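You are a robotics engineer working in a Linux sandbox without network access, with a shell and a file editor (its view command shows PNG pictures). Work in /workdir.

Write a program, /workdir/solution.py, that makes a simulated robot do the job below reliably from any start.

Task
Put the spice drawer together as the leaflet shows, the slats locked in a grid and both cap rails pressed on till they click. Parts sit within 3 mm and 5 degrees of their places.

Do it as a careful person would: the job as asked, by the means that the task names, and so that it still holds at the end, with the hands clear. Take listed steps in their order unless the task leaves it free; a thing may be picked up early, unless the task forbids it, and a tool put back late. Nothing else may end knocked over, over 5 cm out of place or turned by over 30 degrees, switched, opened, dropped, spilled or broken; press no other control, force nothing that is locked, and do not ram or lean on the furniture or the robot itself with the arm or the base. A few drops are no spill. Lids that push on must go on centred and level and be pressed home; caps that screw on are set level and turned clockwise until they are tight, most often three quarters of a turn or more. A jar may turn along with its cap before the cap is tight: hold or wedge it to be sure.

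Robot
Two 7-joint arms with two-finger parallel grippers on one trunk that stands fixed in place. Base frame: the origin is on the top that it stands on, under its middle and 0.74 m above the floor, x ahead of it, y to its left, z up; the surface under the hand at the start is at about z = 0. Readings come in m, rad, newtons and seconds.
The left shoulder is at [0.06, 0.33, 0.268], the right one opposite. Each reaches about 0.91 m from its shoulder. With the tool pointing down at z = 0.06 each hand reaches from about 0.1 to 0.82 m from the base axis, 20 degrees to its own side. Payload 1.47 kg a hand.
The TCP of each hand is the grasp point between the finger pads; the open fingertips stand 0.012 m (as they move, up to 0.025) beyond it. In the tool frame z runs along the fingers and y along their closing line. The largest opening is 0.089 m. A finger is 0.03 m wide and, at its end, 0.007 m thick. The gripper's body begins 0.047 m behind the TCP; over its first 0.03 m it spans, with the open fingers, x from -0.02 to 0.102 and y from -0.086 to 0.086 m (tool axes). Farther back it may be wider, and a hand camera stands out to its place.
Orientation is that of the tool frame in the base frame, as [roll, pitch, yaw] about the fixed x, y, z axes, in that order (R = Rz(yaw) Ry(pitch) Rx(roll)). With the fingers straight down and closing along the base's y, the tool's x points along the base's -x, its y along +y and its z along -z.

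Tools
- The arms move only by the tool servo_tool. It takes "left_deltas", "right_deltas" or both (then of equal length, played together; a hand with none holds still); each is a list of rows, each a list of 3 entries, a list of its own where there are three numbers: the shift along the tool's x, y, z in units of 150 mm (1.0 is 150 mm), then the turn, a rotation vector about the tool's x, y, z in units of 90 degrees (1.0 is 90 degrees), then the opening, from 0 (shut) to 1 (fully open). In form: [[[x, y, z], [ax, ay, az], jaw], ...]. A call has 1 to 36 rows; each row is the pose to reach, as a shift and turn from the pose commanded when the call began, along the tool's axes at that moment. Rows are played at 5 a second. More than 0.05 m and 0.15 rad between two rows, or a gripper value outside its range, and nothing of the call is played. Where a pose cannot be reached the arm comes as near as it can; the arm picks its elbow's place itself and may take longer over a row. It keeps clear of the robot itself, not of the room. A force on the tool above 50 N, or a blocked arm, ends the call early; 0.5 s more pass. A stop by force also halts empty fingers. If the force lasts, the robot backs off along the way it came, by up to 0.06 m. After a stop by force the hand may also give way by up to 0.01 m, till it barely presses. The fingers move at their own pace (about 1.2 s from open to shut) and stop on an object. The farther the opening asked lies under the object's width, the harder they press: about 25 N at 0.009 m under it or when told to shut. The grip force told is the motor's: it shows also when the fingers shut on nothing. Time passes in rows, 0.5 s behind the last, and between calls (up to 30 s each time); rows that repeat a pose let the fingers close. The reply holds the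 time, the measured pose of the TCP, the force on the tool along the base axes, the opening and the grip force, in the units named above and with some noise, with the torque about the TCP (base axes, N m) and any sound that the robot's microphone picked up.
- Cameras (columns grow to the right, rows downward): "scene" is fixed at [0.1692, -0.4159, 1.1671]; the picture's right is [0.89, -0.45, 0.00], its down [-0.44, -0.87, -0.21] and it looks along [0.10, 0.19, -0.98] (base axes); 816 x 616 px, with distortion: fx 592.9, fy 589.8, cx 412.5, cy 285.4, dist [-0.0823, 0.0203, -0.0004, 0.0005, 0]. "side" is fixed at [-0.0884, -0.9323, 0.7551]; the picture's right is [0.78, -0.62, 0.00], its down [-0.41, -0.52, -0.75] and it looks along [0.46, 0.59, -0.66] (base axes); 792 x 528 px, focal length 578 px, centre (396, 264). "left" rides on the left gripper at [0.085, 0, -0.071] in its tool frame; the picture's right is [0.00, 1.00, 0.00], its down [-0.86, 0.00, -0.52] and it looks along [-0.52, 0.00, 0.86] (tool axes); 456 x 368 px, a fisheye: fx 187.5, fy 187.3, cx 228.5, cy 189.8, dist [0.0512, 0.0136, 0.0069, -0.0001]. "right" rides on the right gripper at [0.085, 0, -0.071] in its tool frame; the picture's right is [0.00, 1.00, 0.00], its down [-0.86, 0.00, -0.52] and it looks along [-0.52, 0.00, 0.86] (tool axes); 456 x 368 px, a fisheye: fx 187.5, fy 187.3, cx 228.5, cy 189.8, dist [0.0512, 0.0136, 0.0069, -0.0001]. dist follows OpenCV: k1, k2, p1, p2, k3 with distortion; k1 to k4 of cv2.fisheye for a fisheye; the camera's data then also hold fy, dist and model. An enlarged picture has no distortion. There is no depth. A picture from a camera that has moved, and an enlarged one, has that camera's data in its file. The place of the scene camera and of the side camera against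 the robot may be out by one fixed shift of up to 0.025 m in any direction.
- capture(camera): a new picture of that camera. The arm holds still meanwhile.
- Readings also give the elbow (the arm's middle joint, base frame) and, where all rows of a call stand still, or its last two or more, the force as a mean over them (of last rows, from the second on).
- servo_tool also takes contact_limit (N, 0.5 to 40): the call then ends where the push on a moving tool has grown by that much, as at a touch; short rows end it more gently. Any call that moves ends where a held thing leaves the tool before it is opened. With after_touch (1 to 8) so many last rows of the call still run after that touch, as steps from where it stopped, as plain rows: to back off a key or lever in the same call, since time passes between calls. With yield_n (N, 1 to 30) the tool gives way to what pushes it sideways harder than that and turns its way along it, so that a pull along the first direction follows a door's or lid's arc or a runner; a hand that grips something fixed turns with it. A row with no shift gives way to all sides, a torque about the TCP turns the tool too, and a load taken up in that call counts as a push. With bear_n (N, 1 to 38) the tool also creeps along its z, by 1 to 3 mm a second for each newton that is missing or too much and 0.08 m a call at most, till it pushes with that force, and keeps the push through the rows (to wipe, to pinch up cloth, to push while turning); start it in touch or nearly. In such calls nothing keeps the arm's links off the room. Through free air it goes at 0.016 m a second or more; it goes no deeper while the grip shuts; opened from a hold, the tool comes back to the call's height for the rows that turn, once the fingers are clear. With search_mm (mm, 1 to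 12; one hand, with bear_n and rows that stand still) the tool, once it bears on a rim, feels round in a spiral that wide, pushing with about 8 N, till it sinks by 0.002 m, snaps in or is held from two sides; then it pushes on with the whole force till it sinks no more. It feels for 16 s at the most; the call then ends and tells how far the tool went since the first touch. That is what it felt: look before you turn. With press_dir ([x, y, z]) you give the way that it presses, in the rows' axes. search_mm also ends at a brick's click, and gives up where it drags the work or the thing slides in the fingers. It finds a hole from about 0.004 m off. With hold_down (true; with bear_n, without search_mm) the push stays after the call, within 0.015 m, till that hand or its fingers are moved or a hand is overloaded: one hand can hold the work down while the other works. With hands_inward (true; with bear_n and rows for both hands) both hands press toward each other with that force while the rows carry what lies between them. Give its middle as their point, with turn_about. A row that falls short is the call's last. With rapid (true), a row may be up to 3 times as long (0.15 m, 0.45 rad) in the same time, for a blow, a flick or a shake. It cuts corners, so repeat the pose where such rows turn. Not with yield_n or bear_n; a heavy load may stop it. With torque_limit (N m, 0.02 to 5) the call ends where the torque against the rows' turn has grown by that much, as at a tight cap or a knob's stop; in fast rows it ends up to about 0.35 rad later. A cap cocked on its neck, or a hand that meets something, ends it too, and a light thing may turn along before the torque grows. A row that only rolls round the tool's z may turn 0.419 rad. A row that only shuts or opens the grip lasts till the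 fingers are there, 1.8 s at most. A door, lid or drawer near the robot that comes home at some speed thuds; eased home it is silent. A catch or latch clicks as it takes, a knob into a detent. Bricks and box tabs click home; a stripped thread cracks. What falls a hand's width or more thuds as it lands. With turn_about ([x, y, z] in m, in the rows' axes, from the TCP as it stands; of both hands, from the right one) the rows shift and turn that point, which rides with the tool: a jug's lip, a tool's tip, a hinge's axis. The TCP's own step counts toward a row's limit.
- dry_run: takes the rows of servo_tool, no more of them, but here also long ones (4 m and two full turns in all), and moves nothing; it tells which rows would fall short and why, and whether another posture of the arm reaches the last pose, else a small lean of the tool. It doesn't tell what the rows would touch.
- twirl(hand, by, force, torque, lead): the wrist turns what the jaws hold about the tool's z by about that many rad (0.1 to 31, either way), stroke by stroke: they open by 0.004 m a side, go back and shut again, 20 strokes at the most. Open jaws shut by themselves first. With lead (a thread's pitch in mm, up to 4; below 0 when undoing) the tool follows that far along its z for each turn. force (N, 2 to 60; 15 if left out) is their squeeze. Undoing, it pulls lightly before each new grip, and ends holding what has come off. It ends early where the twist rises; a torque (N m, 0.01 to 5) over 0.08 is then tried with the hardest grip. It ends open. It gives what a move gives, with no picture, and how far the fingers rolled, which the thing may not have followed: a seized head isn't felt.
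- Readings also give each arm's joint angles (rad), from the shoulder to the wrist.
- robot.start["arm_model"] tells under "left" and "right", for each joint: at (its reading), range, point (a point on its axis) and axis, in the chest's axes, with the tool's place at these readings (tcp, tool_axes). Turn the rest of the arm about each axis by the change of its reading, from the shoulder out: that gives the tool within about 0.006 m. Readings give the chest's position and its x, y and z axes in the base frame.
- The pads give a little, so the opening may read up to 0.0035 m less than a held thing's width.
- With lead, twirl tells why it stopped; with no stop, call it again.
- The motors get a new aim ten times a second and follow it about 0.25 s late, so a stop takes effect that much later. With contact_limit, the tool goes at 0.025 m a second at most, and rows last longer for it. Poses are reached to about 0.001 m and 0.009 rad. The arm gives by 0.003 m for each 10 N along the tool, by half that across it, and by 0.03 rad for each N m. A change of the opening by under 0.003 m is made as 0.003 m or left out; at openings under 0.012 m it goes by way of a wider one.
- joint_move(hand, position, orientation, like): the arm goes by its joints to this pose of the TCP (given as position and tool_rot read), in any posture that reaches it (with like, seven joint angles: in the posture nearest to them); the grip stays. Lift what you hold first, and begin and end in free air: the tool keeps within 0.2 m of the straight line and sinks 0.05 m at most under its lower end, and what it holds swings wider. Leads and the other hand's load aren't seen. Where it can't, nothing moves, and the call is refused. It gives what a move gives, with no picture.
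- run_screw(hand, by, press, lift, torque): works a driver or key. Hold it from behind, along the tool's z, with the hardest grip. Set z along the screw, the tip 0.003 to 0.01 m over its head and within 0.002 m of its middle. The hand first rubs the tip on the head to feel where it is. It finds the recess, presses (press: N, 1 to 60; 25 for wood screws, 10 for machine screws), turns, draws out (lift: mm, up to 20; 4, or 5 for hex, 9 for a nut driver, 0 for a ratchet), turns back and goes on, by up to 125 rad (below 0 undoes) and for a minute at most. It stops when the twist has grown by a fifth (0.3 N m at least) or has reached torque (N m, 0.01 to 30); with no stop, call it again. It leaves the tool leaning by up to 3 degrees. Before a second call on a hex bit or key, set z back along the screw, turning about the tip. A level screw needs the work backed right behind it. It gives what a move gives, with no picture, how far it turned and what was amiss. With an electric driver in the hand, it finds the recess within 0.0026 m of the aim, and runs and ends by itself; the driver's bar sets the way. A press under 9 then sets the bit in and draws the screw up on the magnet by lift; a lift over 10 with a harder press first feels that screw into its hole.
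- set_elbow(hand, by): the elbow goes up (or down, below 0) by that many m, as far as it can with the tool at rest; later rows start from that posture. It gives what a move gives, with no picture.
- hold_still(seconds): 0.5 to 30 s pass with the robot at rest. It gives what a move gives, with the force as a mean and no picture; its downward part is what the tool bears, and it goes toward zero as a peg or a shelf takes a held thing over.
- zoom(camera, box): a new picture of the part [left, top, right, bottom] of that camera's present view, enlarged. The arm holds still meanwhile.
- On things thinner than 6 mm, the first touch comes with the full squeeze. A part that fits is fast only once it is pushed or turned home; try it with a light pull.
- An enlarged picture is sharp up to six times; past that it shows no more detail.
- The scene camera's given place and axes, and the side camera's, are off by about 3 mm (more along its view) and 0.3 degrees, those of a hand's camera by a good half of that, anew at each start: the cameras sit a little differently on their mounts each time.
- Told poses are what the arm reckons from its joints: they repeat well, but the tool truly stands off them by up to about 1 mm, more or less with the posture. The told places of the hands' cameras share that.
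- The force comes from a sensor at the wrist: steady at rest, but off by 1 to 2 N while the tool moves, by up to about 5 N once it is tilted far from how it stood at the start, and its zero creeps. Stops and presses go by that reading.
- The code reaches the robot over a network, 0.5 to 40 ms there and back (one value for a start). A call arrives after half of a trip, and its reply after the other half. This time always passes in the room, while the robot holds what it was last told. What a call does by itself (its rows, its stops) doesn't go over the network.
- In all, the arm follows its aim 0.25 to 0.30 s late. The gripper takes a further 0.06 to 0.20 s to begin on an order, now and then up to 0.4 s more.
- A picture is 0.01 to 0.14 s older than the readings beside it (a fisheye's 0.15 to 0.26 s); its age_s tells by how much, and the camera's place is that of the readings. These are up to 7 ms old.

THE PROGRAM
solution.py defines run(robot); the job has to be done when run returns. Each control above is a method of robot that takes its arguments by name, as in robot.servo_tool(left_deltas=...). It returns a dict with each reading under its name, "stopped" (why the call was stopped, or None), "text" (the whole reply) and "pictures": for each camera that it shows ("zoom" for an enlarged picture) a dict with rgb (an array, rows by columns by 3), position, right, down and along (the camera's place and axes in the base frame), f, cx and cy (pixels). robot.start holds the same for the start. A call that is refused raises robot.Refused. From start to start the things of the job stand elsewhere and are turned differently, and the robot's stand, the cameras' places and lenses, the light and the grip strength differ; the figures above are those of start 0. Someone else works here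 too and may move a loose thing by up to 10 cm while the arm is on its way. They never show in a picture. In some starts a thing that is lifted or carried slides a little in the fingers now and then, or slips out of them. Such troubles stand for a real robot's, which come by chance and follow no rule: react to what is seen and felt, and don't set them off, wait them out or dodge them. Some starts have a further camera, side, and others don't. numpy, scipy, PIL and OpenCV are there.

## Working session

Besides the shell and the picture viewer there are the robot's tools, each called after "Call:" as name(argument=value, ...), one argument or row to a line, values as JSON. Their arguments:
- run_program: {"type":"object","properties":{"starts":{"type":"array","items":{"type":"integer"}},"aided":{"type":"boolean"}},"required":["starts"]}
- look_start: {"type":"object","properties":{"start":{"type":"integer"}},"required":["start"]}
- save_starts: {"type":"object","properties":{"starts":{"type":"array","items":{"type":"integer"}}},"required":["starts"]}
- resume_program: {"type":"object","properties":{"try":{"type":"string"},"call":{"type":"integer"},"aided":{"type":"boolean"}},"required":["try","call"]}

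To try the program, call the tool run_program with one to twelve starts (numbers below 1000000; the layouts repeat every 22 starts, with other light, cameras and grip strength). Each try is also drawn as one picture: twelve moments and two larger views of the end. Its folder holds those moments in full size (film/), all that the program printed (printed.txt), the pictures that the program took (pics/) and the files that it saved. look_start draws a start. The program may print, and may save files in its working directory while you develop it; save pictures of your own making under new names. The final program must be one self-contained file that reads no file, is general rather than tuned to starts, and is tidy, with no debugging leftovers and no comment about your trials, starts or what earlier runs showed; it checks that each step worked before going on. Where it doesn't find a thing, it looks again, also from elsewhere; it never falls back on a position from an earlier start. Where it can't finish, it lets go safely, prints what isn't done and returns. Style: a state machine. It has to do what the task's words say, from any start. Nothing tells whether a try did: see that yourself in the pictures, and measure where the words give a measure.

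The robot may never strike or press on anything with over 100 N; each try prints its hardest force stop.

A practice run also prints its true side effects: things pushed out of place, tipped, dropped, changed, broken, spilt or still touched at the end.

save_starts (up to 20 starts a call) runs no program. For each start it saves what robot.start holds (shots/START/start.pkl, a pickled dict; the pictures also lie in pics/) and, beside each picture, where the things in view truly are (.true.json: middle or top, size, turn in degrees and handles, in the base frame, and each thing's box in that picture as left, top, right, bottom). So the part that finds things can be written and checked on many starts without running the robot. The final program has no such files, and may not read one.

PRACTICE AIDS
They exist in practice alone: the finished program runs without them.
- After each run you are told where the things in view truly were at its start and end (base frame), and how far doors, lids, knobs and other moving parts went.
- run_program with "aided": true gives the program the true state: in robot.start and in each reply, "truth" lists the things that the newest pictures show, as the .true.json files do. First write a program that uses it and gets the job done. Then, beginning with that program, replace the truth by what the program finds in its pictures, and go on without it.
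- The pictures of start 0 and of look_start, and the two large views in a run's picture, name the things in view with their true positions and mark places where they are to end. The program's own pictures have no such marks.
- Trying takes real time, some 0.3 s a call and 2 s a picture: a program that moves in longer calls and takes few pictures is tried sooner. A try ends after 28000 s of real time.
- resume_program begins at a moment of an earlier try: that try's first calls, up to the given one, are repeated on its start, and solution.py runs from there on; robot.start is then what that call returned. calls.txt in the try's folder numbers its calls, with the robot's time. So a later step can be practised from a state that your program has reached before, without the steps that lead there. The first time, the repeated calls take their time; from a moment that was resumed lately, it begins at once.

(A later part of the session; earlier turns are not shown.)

```bash
cd /workdir && cat src/g_job.py
```

```text
# ---------------------------------------------------------------- the job

class Step(NamedTuple):
    """A step of the leaflet. seat is the part's place in the frame's axes, x away from the robot;
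    entrance is how high over that place the part first meets what takes it."""
    name: str
    shape: Shape
    seat: np.ndarray
    entrance: float


def step_of(name, shape, place, yaw, meets):
    return Step(name, shape, pose_of(np.array(place) * MM, (0, 0, yaw)), (meets - place[2]) * MM)


STEPS = ([step_of("the back panel", BACK, (PANEL_AT, 0, FLOOR_TOP), PI / 2, WALL_TOP),
          step_of("the front", FRONT, (-PANEL_AT, 0, FLOOR_TOP), -PI / 2, WALL_TOP)]
         + [step_of(f"the {side} short slat", SHORT, (0, y, FLOOR_TOP), 0, PANEL_TOP)
            for side, y in zip(("right", "middle", "left"), SHORT_AT)]
         + [step_of(f"the {side} long slat", LONG, (x, 0, FLOOR_TOP), PI / 2, WALL_TOP)
            for side, x in zip(("far", "near"), LONG_AT)]
         + [step_of(f"the {side} cap rail", RAIL, (0, y, RAIL_FOOT), 0, WALL_TOP)
            for side, y in (("right", -WALL_AT), ("left", WALL_AT))])
KIT = [LEAFLET, FRONT, BACK, LONG, LONG, RAIL, RAIL, SHORT, SHORT, SHORT, BATTEN, BATTEN]

TOURS = {"left": (0.43, -0.125), "right": (-0.68, -0.125)}
WORKSPACE = np.array([(0.14, -0.72), (0.66, 0.38)])
HOVER = 0.03
STAND_OFF = 0.06
OFF_MIDDLE = 0.051
NUDGES = ((0, 0), (0.8, 0), (0, 1.3), (0, -1.3), (1.5, 0), (-0.9, 0), (0.8, 2), (0.8, -2))
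VISITS = 12
SEATED = np.array([0.004, 0.003])
MEETING = np.array([0.34, 0.0, 0.27])
HANDS_APART = 0.012


class State(Enum):
    SURVEY = auto()
    CALIBRATE = auto()
    IDENTIFY = auto()
    CHOOSE = auto()
    LOCATE = auto()
    SEARCH = auto()
    DISLODGE = auto()
    PICK = auto()
    RESTAGE = auto()
    HAND_OVER = auto()
    ALIGN = auto()
    INSERT = auto()
    PRESS = auto()
    VERIFY = auto()
    RECOVER = auto()
    INSPECT = auto()
    FINISH = auto()


def core_corners(thing):
    return apply(thing.pose, list(itertools.product(*thing.shape.core.T)))


def ends_of(shape):
    """The two ends of a part's foot, in its axes."""
    return np.array([(x, 0, 0) for x in shape.core[:, 0]])


def flips_of(shape):
    """The turns that leave a part as it was."""
    return [np.eye(4)] + [pose_of(turn=(0, 0, PI))] * (not shape.sided)


class Bench:
    """What is known of the things on the table, and the moves and looks among them."""

    def __init__(self, robot):
        self.arms = [Arm(robot, name) for name in ("left", "right")]
        self.frame, self.fixtures, self.parts, self.fitted = None, [], [], {}

    def things(self, *left_out):
        return [thing for thing in [self.frame] + self.fixtures + self.parts
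                if thing and thing not in left_out]

    def room(self, left_out, *limbs):
        """The solid that hands and their loads keep off: the things, the table, the arms' feet."""
        return solid_of([*self.things(left_out), *limbs, *[arm.foot for arm in self.arms], TABLE])

    def partner(self, arm):
        return self.arms[arm is self.arms[0]]

    def nearest_arms(self, position):
        return sorted(self.arms, key=lambda arm: np.linalg.norm(position[:2] - arm.shoulder))

    def move(self, arm, goal):
        """Up, across at the least height that is clear, and down to the goal; the way across
        bows outwards where it would pass near the other arm."""
        partner, height = self.partner(arm), max(arm.aim[2, 3], goal[2, 3])
        start = raised(arm.aim, height - arm.aim[2, 3])
        across = [start] + arm.sweep(start, raised(goal, height - goal[2, 3]))
        bowed = [pose_of((min(0.07, 0.005 * len(across)) * np.sin(share), 0, 0)) @ pose
                 for share, pose in zip(np.linspace(0, PI, len(across)), across)]
        across = max(across, bowed, key=lambda path: arm.gaps(path, solid_of([partner.upper_arm])).mean())
        room, best = self.room(arm.held, partner.hand), None
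        for rise in np.arange(0, 0.25, 0.02):
            path = [raised(pose, rise) for pose in across]
            gap = arm.gaps(map(arm.drawn_in, path), room).min()
            if best is None or gap > best[0] + MM:
                best = gap, line(arm.aim, path[0], 0.02) + path + path[-1:] + line(path[-1], goal, 0.025)
            if gap == CLEARANCE:
                break
        arm.go(best[1])

    def park(self, arm):
        if distance(arm.aim, arm.home) > 0.01:
            self.move(arm, arm.home)
            arm.straighten()

    def views_from(self, arm, poses, points):
        self.park(self.partner(arm))
        views = []
        for pose in poses:
            try:
                self.move(arm, arm.kept_in_reach(pose))
            except Blocked:
                if np.linalg.norm(arm.load[:3]) > 10 or "force" in arm.stopped:
                    raise
            views.append(arm.look(points))
        return views

    def ring(self, arm, middle, height, radius, count=4):
        """Views of the surroundings of a point from all sides."""
        wrists = np.linspace(0.25, 1.75, count)[::1 if arm.split(arm.aim)[0] < PI else -1] * PI
        poses = [hand_pose((*middle[:2], height + 0.03 * (k % 2)), arm.bearing(middle) + wrist)
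                 for k, wrist in enumerate(wrists)]
        points = [(middle[0] + radius * np.cos(turn), middle[1] + radius * np.sin(turn), 0.05)
                  for turn in np.arange(8) * PI / 4]
        return self.views_from(arm, poses, points)

    def tour(self, height=0.33):
        """Views of the whole table: each hand goes over its half in a zigzag."""
        views = []
        for arm in sorted(self.arms, key=lambda arm: distance(arm.aim, arm.home)):
            self.park(arm)
        for arm in self.arms:
            for k, y in enumerate(np.linspace(*TOURS[arm.name], 7)):
                pose = hand_pose((0.27 + 0.18 * (k % 2), y, height), arm.side * PI / 2)
                points = [(x, y + side * arm.side, 0.03) for x in (0.12, 0.58) for side in (-0.24, 0.2)]
                views += self.views_from(arm, [pose], points)
        return views

    def place_frame(self, pose):
        """Sets the frame on the table, facing the robot; the fitted parts go with it."""
        self.frame.pose = pose_of((*pose[:2, 3], 0), (0, 0, heading(pose) + PI * (pose[0, 0] < 0)))
        for part, place in self.fitted.items():
            part.pose = self.frame.pose @ place

    def refit_frame(self, views):
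        """Measures the frame anew; tells whether the views show it near its last place."""
        for spread in (spread_of((1.5, 1.5, 0.02), (1e-4, 1e-4, 0.006)),
                       spread_of((8, 8, 0.02), (1e-4, 1e-4, 0.04))):
            fit = Fit(self.frame, views, self.things(self.frame), spread)
            if fit.support > 0.45:
                self.place_frame(fit.pose)
                return True
        return False

    def add(self, things):
        """Takes in things that were found; a part that stands just over the table is in a rack."""
        for thing in things:
            (self.fixtures if thing.shape is BATTEN else self.parts).append(thing)
            if thing.shape in RACKS and thing.pose[2, 2] > 0.99 and abs(thing.pose[2, 3] - 0.005) < 0.0025:
                self.fixtures.append(Thing(RACKS[thing.shape], thing.pose))

    def look_for(self, shape, views, before, hints):
        """Finds a part that has got away, and the loose parts whose place it has taken."""
        doubted = []
        for part in self.parts:
            if part not in self.fitted:
                fit = Fit(part, views, self.things(part), spread_of(2, (0.04, 0.01, 0.01)))
                if fit.seen > 200 and fit.good:
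                    part.pose = fit.pose
                elif fit.seen > 200:
                    doubted.append(part)
        found = Finder(views, self.things(*doubted), before).find([shape], hints=hints)
        self.parts += found
        for part in doubted:
            if solid_of([part]).gap(solid_of(found)) < -0.004:
                self.parts.remove(part)
                self.parts += Finder(views, self.things(), part.pose).find([part.shape], sure=True)
        return found

    def missing(self):
        shapes = list(KIT)
        for thing in self.things():
            if thing.shape in shapes:
                shapes.remove(thing.shape)
        return shapes


class Job(Bench):
    """The state machine: each state is a method that returns the next state."""

    def __init__(self, robot):
        super().__init__(robot)
        self.steps, self.views, self.visits = list(STEPS), [], Counter()
        self.arm = self.part = self.grasp = self.flip = None
        self.source, self.spoilt, self.caught, self.misses, self.away = [], [], 0, 0, 1

    def run(self):
        state = State.SURVEY
        while state is not State.FINISH:
            self.visits[state] += 1
            if self.visits[state] > VISITS:
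                break
            try:
                state = getattr(self, state.name.lower())()
            except Dropped:
                state = State.SEARCH
            except Blocked:
                state = State.RECOVER
        self.finish()

    @property
    def step(self):
        return self.steps[0]

    @property
    def clicked(self):
        """Whether more clicks have been heard than the rails fitted so far account for."""
        return sum(arm.clicks for arm in self.arms) > sum(part.shape is RAIL for part in self.fitted)

    def target(self, flip):
        """Where the step's part belongs; a short slat follows the panels' play in their grooves."""
        seat = self.step.seat
        if self.step.shape is SHORT:
            back, front = (place[1, 3] for place in list(self.fitted.values())[:2])
            seat = (pose_of((0, (back + front) / 2, 0)) @ seat
                    @ pose_of(turn=(0, 0, (back - front) / (2 * PANEL_AT * MM))))
        return self.frame.pose @ seat @ flip

    # ---- finding the kit

    def survey(self):
        self.views = self.tour(0.33 + 0.03 * (self.visits[State.SURVEY] - 1))
        if self.frame:
            return State.IDENTIFY
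        for self.frame in Finder(self.views, []).find([FRAME]):
            return State.CALIBRATE
        return State.SURVEY if self.visits[State.SURVEY] < 3 else State.FINISH

    def calibrate(self):
        views = [view for arm in self.arms[::-1] for view in self.ring(arm, self.frame.middle, 0.22, 0.18)]
        calibrate(self.frame, views, self.things(self.frame))
        self.place_frame(self.frame.pose)
        return State.IDENTIFY

    def identify(self):
        finder = Finder(self.views, self.things(), np.eye(4) if self.visits[State.SURVEY] > 2 else None)
        for sure in (True, False):
            self.add(finder.find([shape for shape in self.missing() if shape is not BATTEN], sure))
        self.add(Finder(self.views, self.things()).find([BATTEN] * self.missing().count(BATTEN)))
        complete = all(shape in (LEAFLET, BATTEN) for shape in self.missing())
        return State.CHOOSE if complete or self.visits[State.SURVEY] > 2 else State.SURVEY

    # ---- taking a part

    def choose(self):
        if not self.steps:
            return State.INSPECT
        self.visits.clear()
        self.spoilt, self.caught = [], 0
        self.part = None
        return self.take_next()

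    def spares(self):
        """The other loose parts that would do for this step, the nearest to its seat first."""
        return sorted((part for part in self.parts
                       if part.shape is self.step.shape and part is not self.part and part not in self.fitted),
                      key=lambda part: distance(part.pose, self.frame.pose @ self.step.seat))

    def take_next(self):
        self.part = next(iter(self.spares()), None)
        self.source = [self.part.pose] if self.part else []
        return State.LOCATE if self.part else State.SEARCH

    def seat_flip(self, arm, grasp):
        """The way round in which this grasp can bring the part to its seat, if there is one."""
        if grasp.quarter or abs(grasp.along) > OFF_MIDDLE:
            return None
        room, wrist = self.room(self.part), arm.split(self.part.pose @ grasp.pose)[0]
        flips = [flip for flip in flips_of(self.part.shape) if arm.may_reach(self.target(flip) @ grasp.pose)
                 and grasp.clears(self.target(flip), room)]
        return min(flips, key=lambda flip: abs(arm.split(self.target(flip) @ grasp.pose)[0] - wrist),
                   default=None)

    def options(self, pose):
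        """The arms and grasps that may take the part at a pose, the best first."""
        shape, room, options = self.part.shape, self.room(self.part), []
        for quarter in range(4):
            steep = (pose @ pose_of(turn=(quarter * PI / 2, 0, 0)))[2, 2]
            for grasp in grasps_of(shape, quarter) if steep > 0.5 else ():
                detour = 2 if quarter else 4 * (abs(grasp.along) > OFF_MIDDLE)
                cost = grasp.cost + 6 * (1 - steep) + detour + 0.3 * ((pose @ grasp.pose)[0, 0] < 0)
                wrist = apply(pose @ grasp.pose, (0, 0, -WRIST_OFFSET[1]))
                options += [(cost + 3 * rank, arm, grasp) for rank, arm in enumerate(self.nearest_arms(wrist))]
        for margin, (_, arm, grasp) in itertools.product((0.3, 0.13), sorted(options, key=lambda o: o[0])):
            tool = pose @ grasp.pose
            if (arm.may_reach(tool, margin) and grasp.clears(pose, room)
                    and all(distance(tool, old) > 0.015 for old in self.spoilt)):
                yield arm, grasp

    def plan(self):
        """Chooses the arm and the grasp for the part as it lies; tells whether there are any."""
        for arm, grasp in itertools.islice(self.options(self.part.pose), 40):
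            tool, flip = self.part.pose @ grasp.pose, self.seat_flip(arm, grasp)
            seat = [] if flip is None else [raised(self.target(flip) @ grasp.pose, height)
                                            for height in (self.step.entrance + HOVER, 0)]
            self.park(self.partner(arm))
            if arm.can_reach([backed(tool, STAND_OFF), tool] + seat):
                self.arm, self.grasp, self.flip = arm, grasp, flip
                return True
        return False

    def pushes(self):
        """The ways to push the part lengthwise: whether it can then be gripped, the arm, the shut
        fingers' first pose beside one of the part's ends, and their shift."""
        part, room, whole = self.part, self.room(self.part), self.room(None)
        snug, hand = min(Solid(part.placed).gap(room), 0) - 2 * MM, hand_boxes(0)
        for length, side in itertools.product((0.035, 0.05, 0.065, 0.08), (-1, 1)):
            way = -side * unit(part.pose[:3, 0] * (1, 1, 0))
            shifts = [pose_of(share * length * way) for share in (0.3, 0.6, 1)]
            if any(Solid((shift @ part.pose, part.shape.boxes)).gap(room) < snug for shift in shifts):
                continue
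            gripped = any(self.options(shifts[-1] @ part.pose))
< truncated lines 336-377 >
... np.linalg.norm(apply(expected, ends_of(part.shape)) - apply(part.pose, ends_of(part.shape)), axis=1)
        return State.PICK if moved.max() < 0.004 else State.LOCATE

    def spread_as_it_lies(self, part):
        """The doubt in a resting part's pose: it is mostly level, along the table."""
        upright = np.abs(part.pose[2, :3])
        roll = 0.03 * (self.visits[State.SEARCH] > 0)
        return spread_of(2.5 - 1.8 * upright, 0.003 + 0.012 * upright + (roll, 0, 0))

    def search(self):
        lost, shape, self.misses = self.part, self.step.shape, self.misses + 1
        if lost in self.parts:
            self.parts.remove(lost)
        for arm in self.arms:
            arm.let_go(min(arm.width + 0.014, FULL_OPENING))
            arm.glide(raised(arm.aim, max(0, 0.24 - arm.aim[2, 3])))
            arm.opening = FULL_OPENING
        if lost and self.misses % 3:
            views = self.ring(self.nearest_arms(lost.middle)[0], lost.middle, 0.22 + 0.03 * (self.misses % 3), 0.22, 7)
        else:
            views = self.tour()
        self.refit_frame(views)
        seat = self.target(np.eye(4))
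        for self.part in self.look_for(shape, views, lost.pose if lost else seat, [seat] + self.source):
            self.misses = 0
            return State.VERIFY if self.misfit(self.part, self.step.seat).max() < 0.005 else State.LOCATE
        return State.SEARCH if self.misses < 6 else State.FINISH

    def close_on(self, arm, grasp):
        """Goes in from the stand-off and shuts the fingers; tells whether they hold the part."""
        part, goal = self.part, self.part.pose @ grasp.pose
        arm.glide(backed(goal, 0.032), 0.015)
        if arm.feel(goal, 5):
            if distance(arm.pose, goal) > 0.003:
                return False
            arm.glide(backed(arm.aim, 1.2 * MM))
        rest = arm.load
        arm.grip(0)
        if abs(arm.width - grasp.width) > 0.003:
            arm.grip(grasp.opening)
            return False
        off = step_between(goal, arm.pose) * (1, 0, 1, 0, 1, 0)
        arm.take(part, inverse(grasp.pose @ pose_of(off[:3], off[3:])))
        arm.glide(arm.eased(arm.load - rest))
        return True

    def pick(self):
        arm, grasp = self.arm, self.grasp
        if not self.close_on(arm, grasp):
            self.spoilt += [self.part.pose @ grasp.pose] * (self.visits[State.PICK] > 1)
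            arm.glide(backed(arm.aim, STAND_OFF), 0.015)
            return State.SEARCH
        rest = arm.load
        arm.glide(raised(arm.aim, 0.03), 0.008)
        self.note(0, arm.load - rest)
        return self.after_grasp()

    def after_grasp(self):
        if self.grasp.quarter:
            return State.HAND_OVER
        return State.RESTAGE if self.flip is None else State.ALIGN

    def free_place(self):
        """The tool's nearest pose over a place on the table with room for its load and itself."""
        arm, shape, best = self.arm, self.part.shape, (0, self.arm.aim)
        others = solid_of(self.things(self.part) + [each.foot for each in self.arms])
        depth, yaw = apply(HAND_DOWN @ arm.hold, shape.corners)[:, 2].min(), arm.split(arm.aim)[1]
        spots = np.array(list(itertools.product(*[np.arange(*ends, 0.015) for ends in WORKSPACE.T],
                                                np.arange(-2, 3) * PI / 4)))
        for x, y, turn in sorted(spots, key=lambda spot: np.linalg.norm(spot * (1, 1, 0.1) - (*arm.aim[:2, 3], 0))):
            tool = hand_pose((x, y, -depth), yaw + turn)
            ends = apply(tool @ arm.hold, ends_of(shape))[:, :2]
            if (best[0] < CLEARANCE and (ends == np.clip(ends, *WORKSPACE)).all() and arm.may_reach(tool, 0.5)
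                    and distance(raised(tool, 0.15), arm.kept_in_reach(raised(tool, 0.15))) < MM):
                best = max(best, (arm.gaps([tool], others)[0], raised(tool, 0.025)), key=lambda b: b[0])
        return best[1]

    def put_down(self):
        arm = self.arm
        arm.feel(raised(arm.aim, -0.3), 4)
        arm.let_go(min(self.grasp.width + 0.012, FULL_OPENING))
        arm.glide(raised(arm.aim, STAND_OFF), 0.015)

    def restage(self):
        self.move(self.arm, self.free_place())
        self.put_down()
        return State.LOCATE

    def meetings(self):
        """The ways to pass the held part on, a right angle nearer to its top: each is the pose of
        the hand that gives, the other hand's grasp and the way round to the seat."""
        giver, taker, ways = self.arm, self.partner(self.arm), {}
        grasps = [grasp for quarter in ((0,) if self.grasp.quarter % 2 else (1, 3))
                  for grasp in grasps_of(self.part.shape, quarter)]
        for grasp, yaw in itertools.product(sorted(grasps, key=lambda grasp: grasp.cost), (PI, 0)):
            offered = pose_of(turn=(-giver.side * PI / 4, 0, 0)) @ hand_pose((0, 0, 0), yaw)
            taken, kind = offered @ giver.hold @ grasp.pose, (grasp.quarter, grasp.pose[0, 0] > 0)
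            hands = [Solid((pose, hand_boxes(width)), (pose, finger_boxes(width + 0.024)))
                     for pose, width in ((offered, giver.width), (taken, grasp.width))]
            if kind not in ways and taken[2, 2] < -0.5 and hands[0].gap(hands[1]) > HANDS_APART:
                flip = self.seat_flip(taker, grasp)
                if grasp.quarter or flip is not None:
                    ways[kind] = pose_of(-taken[:3, 3] / 2) @ offered, grasp, flip
        for turn, (offered, grasp, flip) in itertools.product((0, 0.5, -0.5, 1, -1), ways.values()):
            offered = pose_of(MEETING, (0, 0, turn)) @ offered
            if giver.may_reach(offered) and taker.may_reach(offered @ giver.hold @ grasp.pose):
                yield offered, grasp, flip

    def hand_over(self):
        giver, taker, part = self.arm, self.partner(self.arm), self.part
        self.park(taker)
        for offered, grasp, flip in self.meetings():
            if giver.can_reach([offered]):
                self.move(giver, offered)
                tool = part.pose @ grasp.pose
                if taker.can_reach([backed(tool, STAND_OFF), tool]):
                    break
        else:
            return State.RESTAGE
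        taker.opening = grasp.opening
        self.move(taker, backed(tool, STAND_OFF))
        fit = Fit(part, [taker.look(core_corners(part))], [giver.hand], spread_of(3, 0.02))
        if fit.good:
            giver.take(part, inverse(giver.pose) @ fit.pose)
        if not self.close_on(taker, grasp):
            taker.glide(backed(taker.aim, STAND_OFF), 0.015)
            return State.HAND_OVER
        self.arm, self.grasp, self.flip = taker, grasp, flip
        giver.let_go(min(giver.width + 0.024, FULL_OPENING))
        giver.glide(backed(giver.aim, STAND_OFF), 0.012)
        self.park(giver)
        self.move(taker, hand_pose(taker.aim[:3, 3], taker.split(taker.aim)[1]))
        taker.straighten()
        return self.after_grasp()

    # ---- fitting it

    def hover(self, inwards=0.0):
        """The tool's pose that holds the part over its seat, or drawn in by a share from there."""
        target = self.target(self.flip)
        shift = inwards * (self.frame.pose - target)[:2, 3]
        return pose_of((*shift, self.step.entrance + HOVER)) @ target @ inverse(self.arm.hold)

    def measure_hold(self, view):
        """Finds how the part sits in the fingers: as it was taken, else tipped, else slid along."""
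        arm, part = self.arm, self.part
        doubts = (((0.7 + self.caught, 0.7, 4), 0.015), ((1.5, 1.5, 8), 0.08), ((10, 1, 3), 0.015))
        for stage, (shift, tip) in enumerate(doubts):
            fit = Fit(part, [view], self.things(part), spread_of(shift, (0.004, tip, 0.004)),
                      pivot=inverse(arm.hold)[:3, 3])
            if fit.support > 0.55 and (fit.good or stage < 2):
                arm.take(part, inverse(arm.pose) @ fit.pose)
                if fit.good or stage == self.caught == 0:
                    return

    def align(self):
        arm, part, hover = self.arm, self.part, self.hover(0.2)
        self.move(arm, hover)
        edge = apply(arm.pose, [(x, 0, 0) for x in (0.02, 0.12)])
        views = [arm.look(edge), arm.look(core_corners(self.frame))]
        if not self.refit_frame(views):
            views = self.ring(arm, self.frame.middle, 0.3, 0.24)
            for frame in Finder(views, self.things(self.frame, *self.fitted)).find([FRAME]):
                self.place_frame(frame.pose)
            return State.ALIGN
        self.measure_hold(views[0])
        near = distance(hover, self.hover(0.2)) < 0.01 and angle_between(hover, self.hover()) < 0.04
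        return State.INSERT if near or self.visits[State.ALIGN] % 3 == 0 else State.ALIGN

    def note(self, *anything):
        pass

    def lower(self):
        """Lowers the part towards its seat, steering it through the air and then giving way to
        the grooves. Tells how high over the seat it came to rest, and the load that stopped it."""
        arm, part, entrance = self.arm, self.part, self.step.entrance
        along, across = NUDGES[self.caught % len(NUDGES)]
        goal = self.target(self.flip) @ pose_of((self.away * along * MM, across * MM, 0)) @ inverse(arm.hold)
        ends, stalls = apply(arm.hold, ends_of(part.shape)), 0
        arm.glide(raised(goal, entrance + HOVER), 0.01)
        rest, load, height = arm.load, np.zeros(6), entrance + HOVER
        while height > -0.008 and stalls < 3:
            aside = np.linalg.norm(load[:2]) > 2.5
            drop = 0.002 if aside else 0.007 if height > entrance - 0.012 else 0.01
            aim = arm.steered(goal, ends) if height > entrance + 0.002 else arm.eased(load)
            met = arm.feel(raised(aim, -drop), 8 + 3 * stalls)
            load, height = arm.load - rest, arm.pose[2, 3] - goal[2, 3]
            self.note(height, load, met, (apply(arm.pose, ends) - apply(goal, ends))[:, :2].ravel() * 1000)
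            borne = met or load[2] > 3 or abs(load[3:] @ part.pose[:3, 1]) > 0.25
            if borne and not 0.005 < height < entrance - 0.0045:
                break
            stalls += met or load[2] > 8
        return height, load

    def insert(self):
        arm, part = self.arm, self.part
        height, load = self.lower()
        if height > min(0.012, self.step.entrance - 0.0045):
            tipping = load[3:] @ part.pose[:3, 1]
            self.caught += 1
            self.away = np.sign(tipping) if abs(tipping) > 0.1 else self.away
            return State.ALIGN
        arm.glide(raised(arm.eased(load), GIVE * max(0, load[2])))
        arm.let_go(self.grasp.width + 0.014)
        arm.glide(backed(arm.aim, 0.04), 0.012)
        part.pose = self.target(self.flip)
        return State.PRESS if part.shape is RAIL else State.VERIFY

    def press(self):
        arm, part = self.arm, self.part
        top, force = part.shape.core.mean(axis=0), 34 if part.shape is RAIL else 12
        top[2] = part.shape.core[1, 2] + tip_reach(0)
        yaw = arm.split(arm.aim)[1]
        arm.grip(0)
        for along in (0, 0.07, -0.07) if part.shape is RAIL else (0,):
            touch = hand_pose(apply(part.pose, top + (along, 0, 0)), yaw)
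            self.move(arm, raised(touch, 0.025))
            rest = arm.load
            arm.glide(raised(touch, 0.01))
            arm.feel(raised(arm.aim, -0.04), 5)
            for _ in range(10):
                if self.clicked or arm.load[2] - rest[2] > force:
                    break
                deeper = raised(arm.eased(arm.load - rest), -0.002)
                arm.play([deeper] * 3)
                self.note(arm.pose[2, 3] - touch[2, 3], arm.load - rest, arm.clicks)
            arm.glide(raised(arm.pose, 0.02), 0.01)
            if self.clicked:
                break
        return State.VERIFY

    def misfit(self, part, seat):
        """How far a part's ends are from their places: along the table, and in height."""
        ends = ends_of(part.shape) + (0, 0, 0.02)
        miss = min((apply(part.pose, ends) - apply(self.frame.pose @ seat @ flip, ends)
                    for flip in flips_of(part.shape)), key=np.linalg.norm)
        return np.array([np.linalg.norm(miss[:, :2], axis=1).max(), np.abs(miss[:, 2]).max()])

    def measure(self, part, views):
        """Measures a part in or near its seat; tells whether the views show it."""
        fit = Fit(part, views, self.things(part), spread_of((1.5, 1.2, 3), (0.01, 0.015, 0.006)))
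        if fit.support > 0.5:
            part.pose = fit.pose
        return fit.support > 0.5

    def verify(self):
        arm, part = self.arm, self.part
        arm.opening = FULL_OPENING
        above = hand_pose((*part.middle[:2], 0.21), arm.split(arm.aim)[1])
        views = self.views_from(arm, [above @ pose_of((0, aside, 0)) for aside in (-0.07, 0.07)],
                                core_corners(part))
        if part.shape is not RAIL:
            self.refit_frame(views)
        if not self.measure(part, views) and not self.clicked:
            return State.SEARCH
        aside, high = self.misfit(part, self.step.seat) > SEATED
        self.note(0, self.misfit(part, self.step.seat) * 1000)
        if not self.clicked:
            if (high or part.shape is RAIL) and not aside and self.visits[State.PRESS] < 2:
                return State.PRESS
            if aside or high:
                return State.LOCATE
        self.fitted[part] = inverse(self.frame.pose) @ part.pose
        self.steps.pop(0)
        arm.straighten()
        return State.CHOOSE

    def recover(self):
        for arm in self.arms:
            if distance(arm.aim, arm.home) > 0.01:
                arm.play(line(arm.aim, raised(arm.aim, np.clip(0.3 - arm.aim[2, 3], 0, 0.04)), 0.01))
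                arm.straighten()
        if not self.steps:
            return State.FINISH
        if self.part is None:
            return State.SURVEY
        if not (self.arm and self.arm.held):
            return State.SEARCH
        return self.after_grasp() if self.visits[State.RECOVER] % 3 else State.RESTAGE

    def inspect(self):
        views = self.ring(self.arm, self.frame.middle, 0.24, 0.18)
        for step, part in zip(STEPS, self.fitted):
            if self.measure(part, views) and (self.misfit(part, step.seat) > SEATED + MM).any():
                self.steps.append(step)
            self.note(0, self.misfit(part, step.seat) * 1000)
        return State.FINISH

    def finish(self):
        for arm in self.arms:
            with suppress(Blocked, Dropped):
                if arm.held:
                    with suppress(Blocked):
                        self.move(arm, self.free_place())
                    self.put_down()
        for arm in self.arms:
            with suppress(Blocked):
                self.park(arm)
        print("Not done: " + ", ".join(step.name for step in self.steps) if self.steps
              else "The drawer is assembled.")


def run(robot):
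    Job(robot).run()
```

```bash
cd /workdir && sed -n 325,385p src/g_job.py; cat src/e_arm.py src/f_grasps.py
```

```text
    def pushes(self):
        """The ways to push the part lengthwise: whether it can then be gripped, the arm, the shut
        fingers' first pose beside one of the part's ends, and their shift."""
        part, room, whole = self.part, self.room(self.part), self.room(None)
        snug, hand = min(Solid(part.placed).gap(room), 0) - 2 * MM, hand_boxes(0)
        for length, side in itertools.product((0.035, 0.05, 0.065, 0.08), (-1, 1)):
            way = -side * unit(part.pose[:3, 0] * (1, 1, 0))
            shifts = [pose_of(share * length * way) for share in (0.3, 0.6, 1)]
            if any(Solid((shift @ part.pose, part.shape.boxes)).gap(room) < snug for shift in shifts):
                continue
            gripped = any(self.options(shifts[-1] @ part.pose))
            for lean, share, aside, yaw in itertools.product((0, 0.25, 0.45), (0.5, 0.2, 0.8), (0, 0.011, -0.011),
                                                             (PI / 2, -PI / 2)):
                spot = apply(part.pose, part.shape.core.mean(axis=0) * (0, 1, 2 * share)
                             + (side * part.shape.high[0], 0, 0))
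                spot[2] = max(spot[2] - 0.008, 0.0045 + 0.007 * lean)
                tips = (pose_of(spot, (0, 0, np.arctan2(way[1], way[0])))
                        @ pose_of((-0.02 - 0.02 * lean, aside, 0), (0, lean, 0)) @ hand_pose((0, 0, tip_reach(0)), yaw))
                shift = pose_of((length + 0.012) * way)
                if (Solid((tips, hand), (raised(tips, 0.03), hand)).gap(whole) > 1.5 * MM
                        and Solid((shifts[1] @ tips, hand), (shift @ tips, hand)).gap(room) > 1.5 * MM):
                    yield from ((gripped, arm, tips, shift) for arm in self.nearest_arms(spot) if arm.may_reach(tips))

    def dislodge(self):
        """Gets at a part that cannot be gripped: by a push, else by taking its like first."""
        pushes = sorted(self.pushes(), key=lambda push: not push[0])
        if self.spares() and not any(push[0] for push in pushes) and self.visits[State.DISLODGE] % 3:
            return self.take_next()
        for _, arm, tips, shift in pushes[:30]:
            self.park(self.partner(arm))
            if arm.can_reach([raised(tips, 0.04), tips, shift @ tips]):
                arm.grip(0)
                self.move(arm, raised(tips, 0.04))
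                if not arm.feel(tips, 4):
                    arm.feel(shift @ tips, 9)
                arm.glide(blend(arm.aim, tips, 0.2))
                arm.glide(raised(arm.aim, 0.08), 0.012)
                return State.SEARCH
        self.spoilt = []
        return State.SEARCH if self.visits[State.DISLODGE] < 4 else State.FINISH

    def locate(self):
        if not self.plan():
            return State.DISLODGE if self.visits[State.SEARCH] else State.SEARCH
        arm, part, expected = self.arm, self.part, self.part.pose
        arm.opening = self.grasp.opening
        self.move(arm, backed(part.pose @ self.grasp.pose, STAND_OFF))
        fit = Fit(part, [arm.look(core_corners(part))], self.things(part),
                  self.spread_as_it_lies(part))
        if not fit.good:
            return State.SEARCH
        part.pose = fit.pose
        moved = np.linalg.norm(apply(expected, ends_of(part.shape)) - apply(part.pose, ends_of(part.shape)), axis=1)
        return State.PICK if moved.max() < 0.004 else State.LOCATE

    def spread_as_it_lies(self, part):
        """The doubt in a resting part's pose: it is mostly level, along the table."""
        upright = np.abs(part.pose[2, :3])
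        roll = 0.03 * (self.visits[State.SEARCH] > 0)
        return spread_of(2.5 - 1.8 * upright, 0.003 + 0.012 * upright + (roll, 0, 0))



# ---------------------------------------------------------------- the arms

HAND_DOWN = np.diag([-1.0, 1.0, -1.0, 1.0])
WRIST_OFFSET = (0.076, 0.247)
NEAREST, FULL_STRETCH = 0.185, 0.638
CLEARANCE = 0.028
GIVE, TWIST_GIVE = 0.3 * MM, 0.03


class Dropped(Exception):
    """The held part has left the fingers."""


class Blocked(Exception):
    """A move through free air has ended before its goal."""


def hand_pose(position, yaw):
    """The tool pointing down; at yaw 0 its camera is on the side of the base's -x."""
    return pose_of(position, (0, 0, yaw)) @ HAND_DOWN


def backed(pose, length):
    """A tool's pose drawn back along its fingers."""
    return pose @ pose_of((0, 0, -length))


def line(start, goal, step):
    count = int(np.ceil(max(distance(start, goal) / step, angle_between(start, goal) / 0.13, 1)))
    return [blend(start, goal, (k + 1) / count) for k in range(count)]


class Arm:
    """One arm: its last readings, the pose it was last sent to (aim), its load and its camera."""

    def __init__(self, robot, name):
        self.robot, self.name = robot, name
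        self.shoulder = np.array(robot.start["arm_model"][name]["point"][0][:2])
        self.height = robot.start["chest position"][2]
        self.side = np.sign(self.shoulder[1])
        self.mount, self.held, self.hold, self.clicks = np.eye(4), None, None, 0
        self.read(robot.start)
        self.aim, self.opening = self.pose, FULL_OPENING

    @property
    def hand(self):
        return Obstacle(self.pose, hand_boxes(self.width))

    @property
    def foot(self):
        return Obstacle(pose_of((*self.shoulder, 0)), PILLAR)

    @property
    def upper_arm(self):
        return Obstacle(pose_of((*self.shoulder, 0), (0, 0, self.bearing(self.pose[:3, 3]))), UPPER_ARM)

    @property
    def home(self):
        return hand_pose((0.28, self.shoulder[1] + 0.23 * self.side, 0.33), PI)

    def read(self, reply):
        self.pose = pose_of(reply[self.name + "_position"])
        self.pose[:3, :3] = Rotation.from_euler("xyz", reply[self.name + "_tool_rot"]).as_matrix()
        self.width = reply[self.name + "_grip_width"]
        self.load = np.concatenate([reply[self.name + "_contact_force"], reply[self.name + "_torque"]])
        self.stopped = reply.get("stopped") or ""
        heard = " ".join(text for text in reply.get("text", "").splitlines() if text.startswith("heard"))
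        self.clicks += ("snap" in heard) - ("pop" in heard)
        if self.held:
            self.held.pose = self.pose @ self.hold
            if self.width < 3 * MM or "left the tool" in self.stopped:
                self.held, self.aim = None, self.pose if self.stopped else self.aim
                raise Dropped

    def rows(self, path):
        steps = [step_between(self.aim, pose) for pose in path]
        return {self.name + "_deltas": [[(step[:3] / 0.15).tolist(), (step[3:] / (PI / 2)).tolist(),
                                         float(self.opening / FULL_OPENING)] for step in steps]}

    def play(self, path, **options):
        """Goes through the poses of a path; tells whether the tool got to its end."""
        for first in range(0, len(path), 36):
            piece, start = path[first:first + 36], self.aim
            try:
                reply = self.robot.servo_tool(**self.rows(piece), **options)
            except self.robot.Refused:
                return False
            self.aim = piece[-1]
            self.read(reply)
            if "on the row's line" in reply["text"]:
                self.aim = min(line(start, piece[-1], 0.2 * MM), key=lambda pose: distance(pose, self.pose))
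                return False
            if (self.stopped or angle_between(self.pose, self.aim) > 0.06
                    or distance(self.pose, self.aim) > 0.008 + 0.0004 * np.linalg.norm(self.load[:3])):
                self.aim = self.pose
                return False
        return True

    def go(self, path):
        if not self.play([self.drawn_in(pose) for pose in path + path[-1:] * 2]):
            raise Blocked

    def glide(self, goal, step=0.025):
        self.go(line(self.aim, goal, step))

    def feel(self, goal, force):
        """Goes slowly towards a goal; tells whether it met something on the way."""
        return not self.play(line(self.aim, goal, 0.004) + [goal] * 2, contact_limit=force)

    def grip(self, opening):
        self.opening = opening
        self.play([self.aim])
        self.play([self.aim] * 3)

    def take(self, thing, hold):
        self.held, self.hold = thing, hold
        thing.pose = self.pose @ hold

    def let_go(self, opening):
        self.held = None
        self.grip(opening)

    def eased(self, load):
        """The aim, shifted level and turned about the upright as far as a load bends the arm."""
        shift = GIVE * np.where(np.abs(load[:2]) > 1, np.clip(load[:2], -6, 6), 0)
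        return self.shifted(shift, TWIST_GIVE * load[5] * (abs(load[5]) > 0.08))

    def steered(self, goal, points):
        """The aim, corrected so that points that ride with the tool come to stand over their goals."""
        miss = (apply(goal, points) - apply(self.pose, points)).mean(axis=0)
        return self.shifted(0.7 * miss[:2], 0.5 * (self.pose[:3, :3] @ turn_between(self.pose, goal))[2])

    def shifted(self, shift, twist):
        return pose_of(self.aim[:3, 3] + (*shift, 0), (0, 0, twist)) @ pose_of(-self.aim[:3, 3]) @ self.aim

    def bearing(self, position):
        offset = position[:2] - self.shoulder
        return np.arctan2(offset[1], offset[0])

    def split(self, pose):
        """A pose as the wrist's turn (0 to 2 pi, with its stops at both ends), yaw and lean."""
        _, _, z, w = Rotation.from_matrix((pose @ HAND_DOWN)[:3, :3]).as_quat()
        bearing = self.bearing(pose[:3, 3])
        wrist = (2 * np.arctan2(z, w) - bearing) % (2 * PI)
        return wrist, bearing + wrist, turn_between(hand_pose((0, 0, 0), bearing + wrist), pose)

    def slack(self, pose):
        """How much farther the arm could stretch at a pose."""
        x, y, z = apply(inverse(pose), (*self.shoulder, self.height))
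        return FULL_STRETCH - np.hypot(np.hypot(x, y) - WRIST_OFFSET[0], z + WRIST_OFFSET[1])

    def drawn_in(self, pose):
        """A pose, shifted towards the shoulder as far as the arm's length asks."""
        for _ in range(3):
            pose = pose_of((*unit(pose[:2, 3] - self.shoulder) * min(self.slack(pose), 0), 0)) @ pose
        return pose

    def may_reach(self, pose, wrist_margin=0.3):
        """Whether a pose is within the arm's and the wrist's range, and off the other shoulder."""
        tool, camera, wrist = apply(pose, [(0, 0, 0), (0.11, 0, -0.1), (0, 0, -0.2)])[:, :2]
        other = self.shoulder * (1, -1)
        return (np.linalg.norm(wrist - self.shoulder) > NEAREST and self.slack(pose) > 0.005
                and np.linalg.norm(tool - other) > 0.2 and np.linalg.norm(camera - other) > 0.148
                and abs(self.split(pose)[0] - PI) < PI - wrist_margin)

    def kept_in_reach(self, pose):
        """The nearest pose that is in reach, and well away from both shoulders."""
        for shoulder in (self.shoulder, self.shoulder * (1, -1)):
            offset = pose[:2, 3] - shoulder
            pose = pose_of((*unit(offset) * max(NEAREST + 0.05 - np.linalg.norm(offset), 0), 0)) @ pose
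        return self.drawn_in(pose)

    def sweep(self, start, goal, step=0.033):
        """A path that swings round the shoulder and turns the way the wrist allows."""
        first, last = (np.array([np.linalg.norm(pose[:2, 3] - self.shoulder), self.bearing(pose[:3, 3]),
                                 pose[2, 3], self.split(pose)[1], *self.split(pose)[2]])
                       for pose in (start, goal))
        change = last - first
        length = np.linalg.norm(change[:3] * (1, max(first[0], last[0]), 1))
        count = int(np.ceil(max(length / step, (abs(change[3]) + np.linalg.norm(change[4:])) / 0.13, 1)))
        return [hand_pose((*(self.shoulder + radius * np.array([np.cos(bearing), np.sin(bearing)])), z), yaw)
                @ pose_of(turn=lean)
                for radius, bearing, z, yaw, *lean in np.linspace(first, last, count + 1)[1:]]

    def gaps(self, path, solid):
        """How far, up to the clearance that is wanted, the hand and its load keep off a solid."""
        load = [(np.eye(4), hand_boxes(max(self.opening, self.width)))]
        load += [(self.hold, self.held.shape.boxes)] if self.held else []
        return np.array([min(CLEARANCE, Solid(*[(pose @ at, boxes) for at, boxes in load]).gap(solid))
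                         for pose in path])

    def can_reach(self, poses):
        """Whether the arm can go through these poses in turn, by a dry run."""
        path = [step for start, goal in zip([self.aim] + poses, poses)
                for step in self.sweep(start, goal)[::-6][::-1]]
        try:
            return "every row is in reach" in self.robot.dry_run(**self.rows(path[-36:]))["text"]
        except self.robot.Refused:
            return False

    def straighten(self):
        """Brings the elbow back over the line from the shoulder to the tool."""
        bearing, wrist = self.bearing(self.aim[:3, 3]), self.split(self.aim)[0]
        like = np.array([-self.side * bearing, -0.4, 0, 2.2, 0, 1.2, self.side * (wrist - PI)])
        try:
            self.read(self.robot.joint_move(
                hand=self.name, position=self.aim[:3, 3].tolist(), like=like.tolist(),
                orientation=Rotation.from_matrix(self.aim[:3, :3]).as_euler("xyz").tolist()))
        except self.robot.Refused:
            return
        if self.stopped:
            self.aim = self.pose

    def look(self, points, margin=0.012):
        """An enlarged picture that holds the points, as far as the camera sees them."""
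        local = apply(inverse(self.pose @ CAMERA), points)
        off_axis = np.arctan2(np.linalg.norm(local[:, :2], axis=1), local[:, 2])
        lens = self.robot.start["pictures"][self.name]
        radius = off_axis * np.polyval([*lens["dist"][::-1], 1], np.minimum(off_axis, 1.2) ** 2)
        pixels = (lens["cx"], lens["cy"]) + lens["f"] * radius[:, None] * unit(local[:, :2])
        size = np.array(lens["rgb"].shape[1::-1])
        pixels = np.clip(pixels, (0.14 * size[0], 0), (0.86 * size[0], 0.8 * size[1]))
        pad = lens["f"] * margin / np.linalg.norm(local, axis=1).min()
        low, high = pixels.min(axis=0) - pad, pixels.max(axis=0) + pad
        half = np.clip((high - low) / 2, 38, size / 2)
        middle = np.clip((low + high) / 2, half, size - half)
        window = np.concatenate([middle - half, middle + half]).astype(int)
        return View(self.robot.zoom(camera=self.name, box=window.tolist())["pictures"]["zoom"], self)


# ---------------------------------------------------------------- grasps

class Grasp(NamedTuple):
    """The tool's pose in a part's axes. quarter counts right angles round the part's length from
    the grasp that comes from its top; along is the distance from its middle."""
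    pose: np.ndarray
    width: float
    opening: float
    quarter: int
    along: float
    cost: float

    def clears(self, pose, solid):
        """Whether the hand keeps off a solid, open and shut, when the part is at this pose."""
        tool = pose @ self.pose
        return (Solid((backed(tool, 2 * MM), hand_boxes(self.opening))).gap(solid) > 2 * MM
                and Solid((tool, hand_boxes(self.width))).gap(solid) > 0.7 * MM)


@cache
def grasps_of(shape, quarter):
    """The grasps of a shape from one side, the best first."""
    turn, solid, grasps = pose_of(turn=(quarter * PI / 2, 0, 0)), Solid((np.eye(4), shape.boxes)), []
    for handle in shape.handles:
        low, high = np.sort(apply(inverse(turn), handle), axis=0)
        width, reach = high[1] - low[1], (high[0] - 4 * MM) * (high[0] > 0.02)
        bites = [bite * MM for bite in (26, 19, 14, 11.5, 8, 4.7) if bite * MM < high[2] - low[2] + 0.008]
        for yaw, along, (shallow, bite) in itertools.product(
                (0, PI), np.arange(-(reach // 0.005), reach // 0.005 + 1) * 0.005, enumerate(bites[:5])):
            position = along, (low[1] + high[1]) / 2, high[2] - bite + tip_reach(width)
            pose = turn @ hand_pose(position, yaw)
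            if Solid((pose, hand_boxes(width + 4 * MM))).gap(solid) < 1.5 * MM:
                continue
            off = abs(abs(along) - shape.aside) / 2 if quarter else abs(along * np.cos(yaw) + shape.lead)
            grasps += [Grasp(pose, width, min(width + spare * MM, FULL_OPENING), quarter, along,
                             off / 0.02 + 0.6 * shallow + 0.5 * narrow)
                       for narrow, spare in enumerate((24, 12, 6)) if width + 6 * MM < FULL_OPENING]
    return sorted(grasps, key=lambda grasp: grasp.cost)
```

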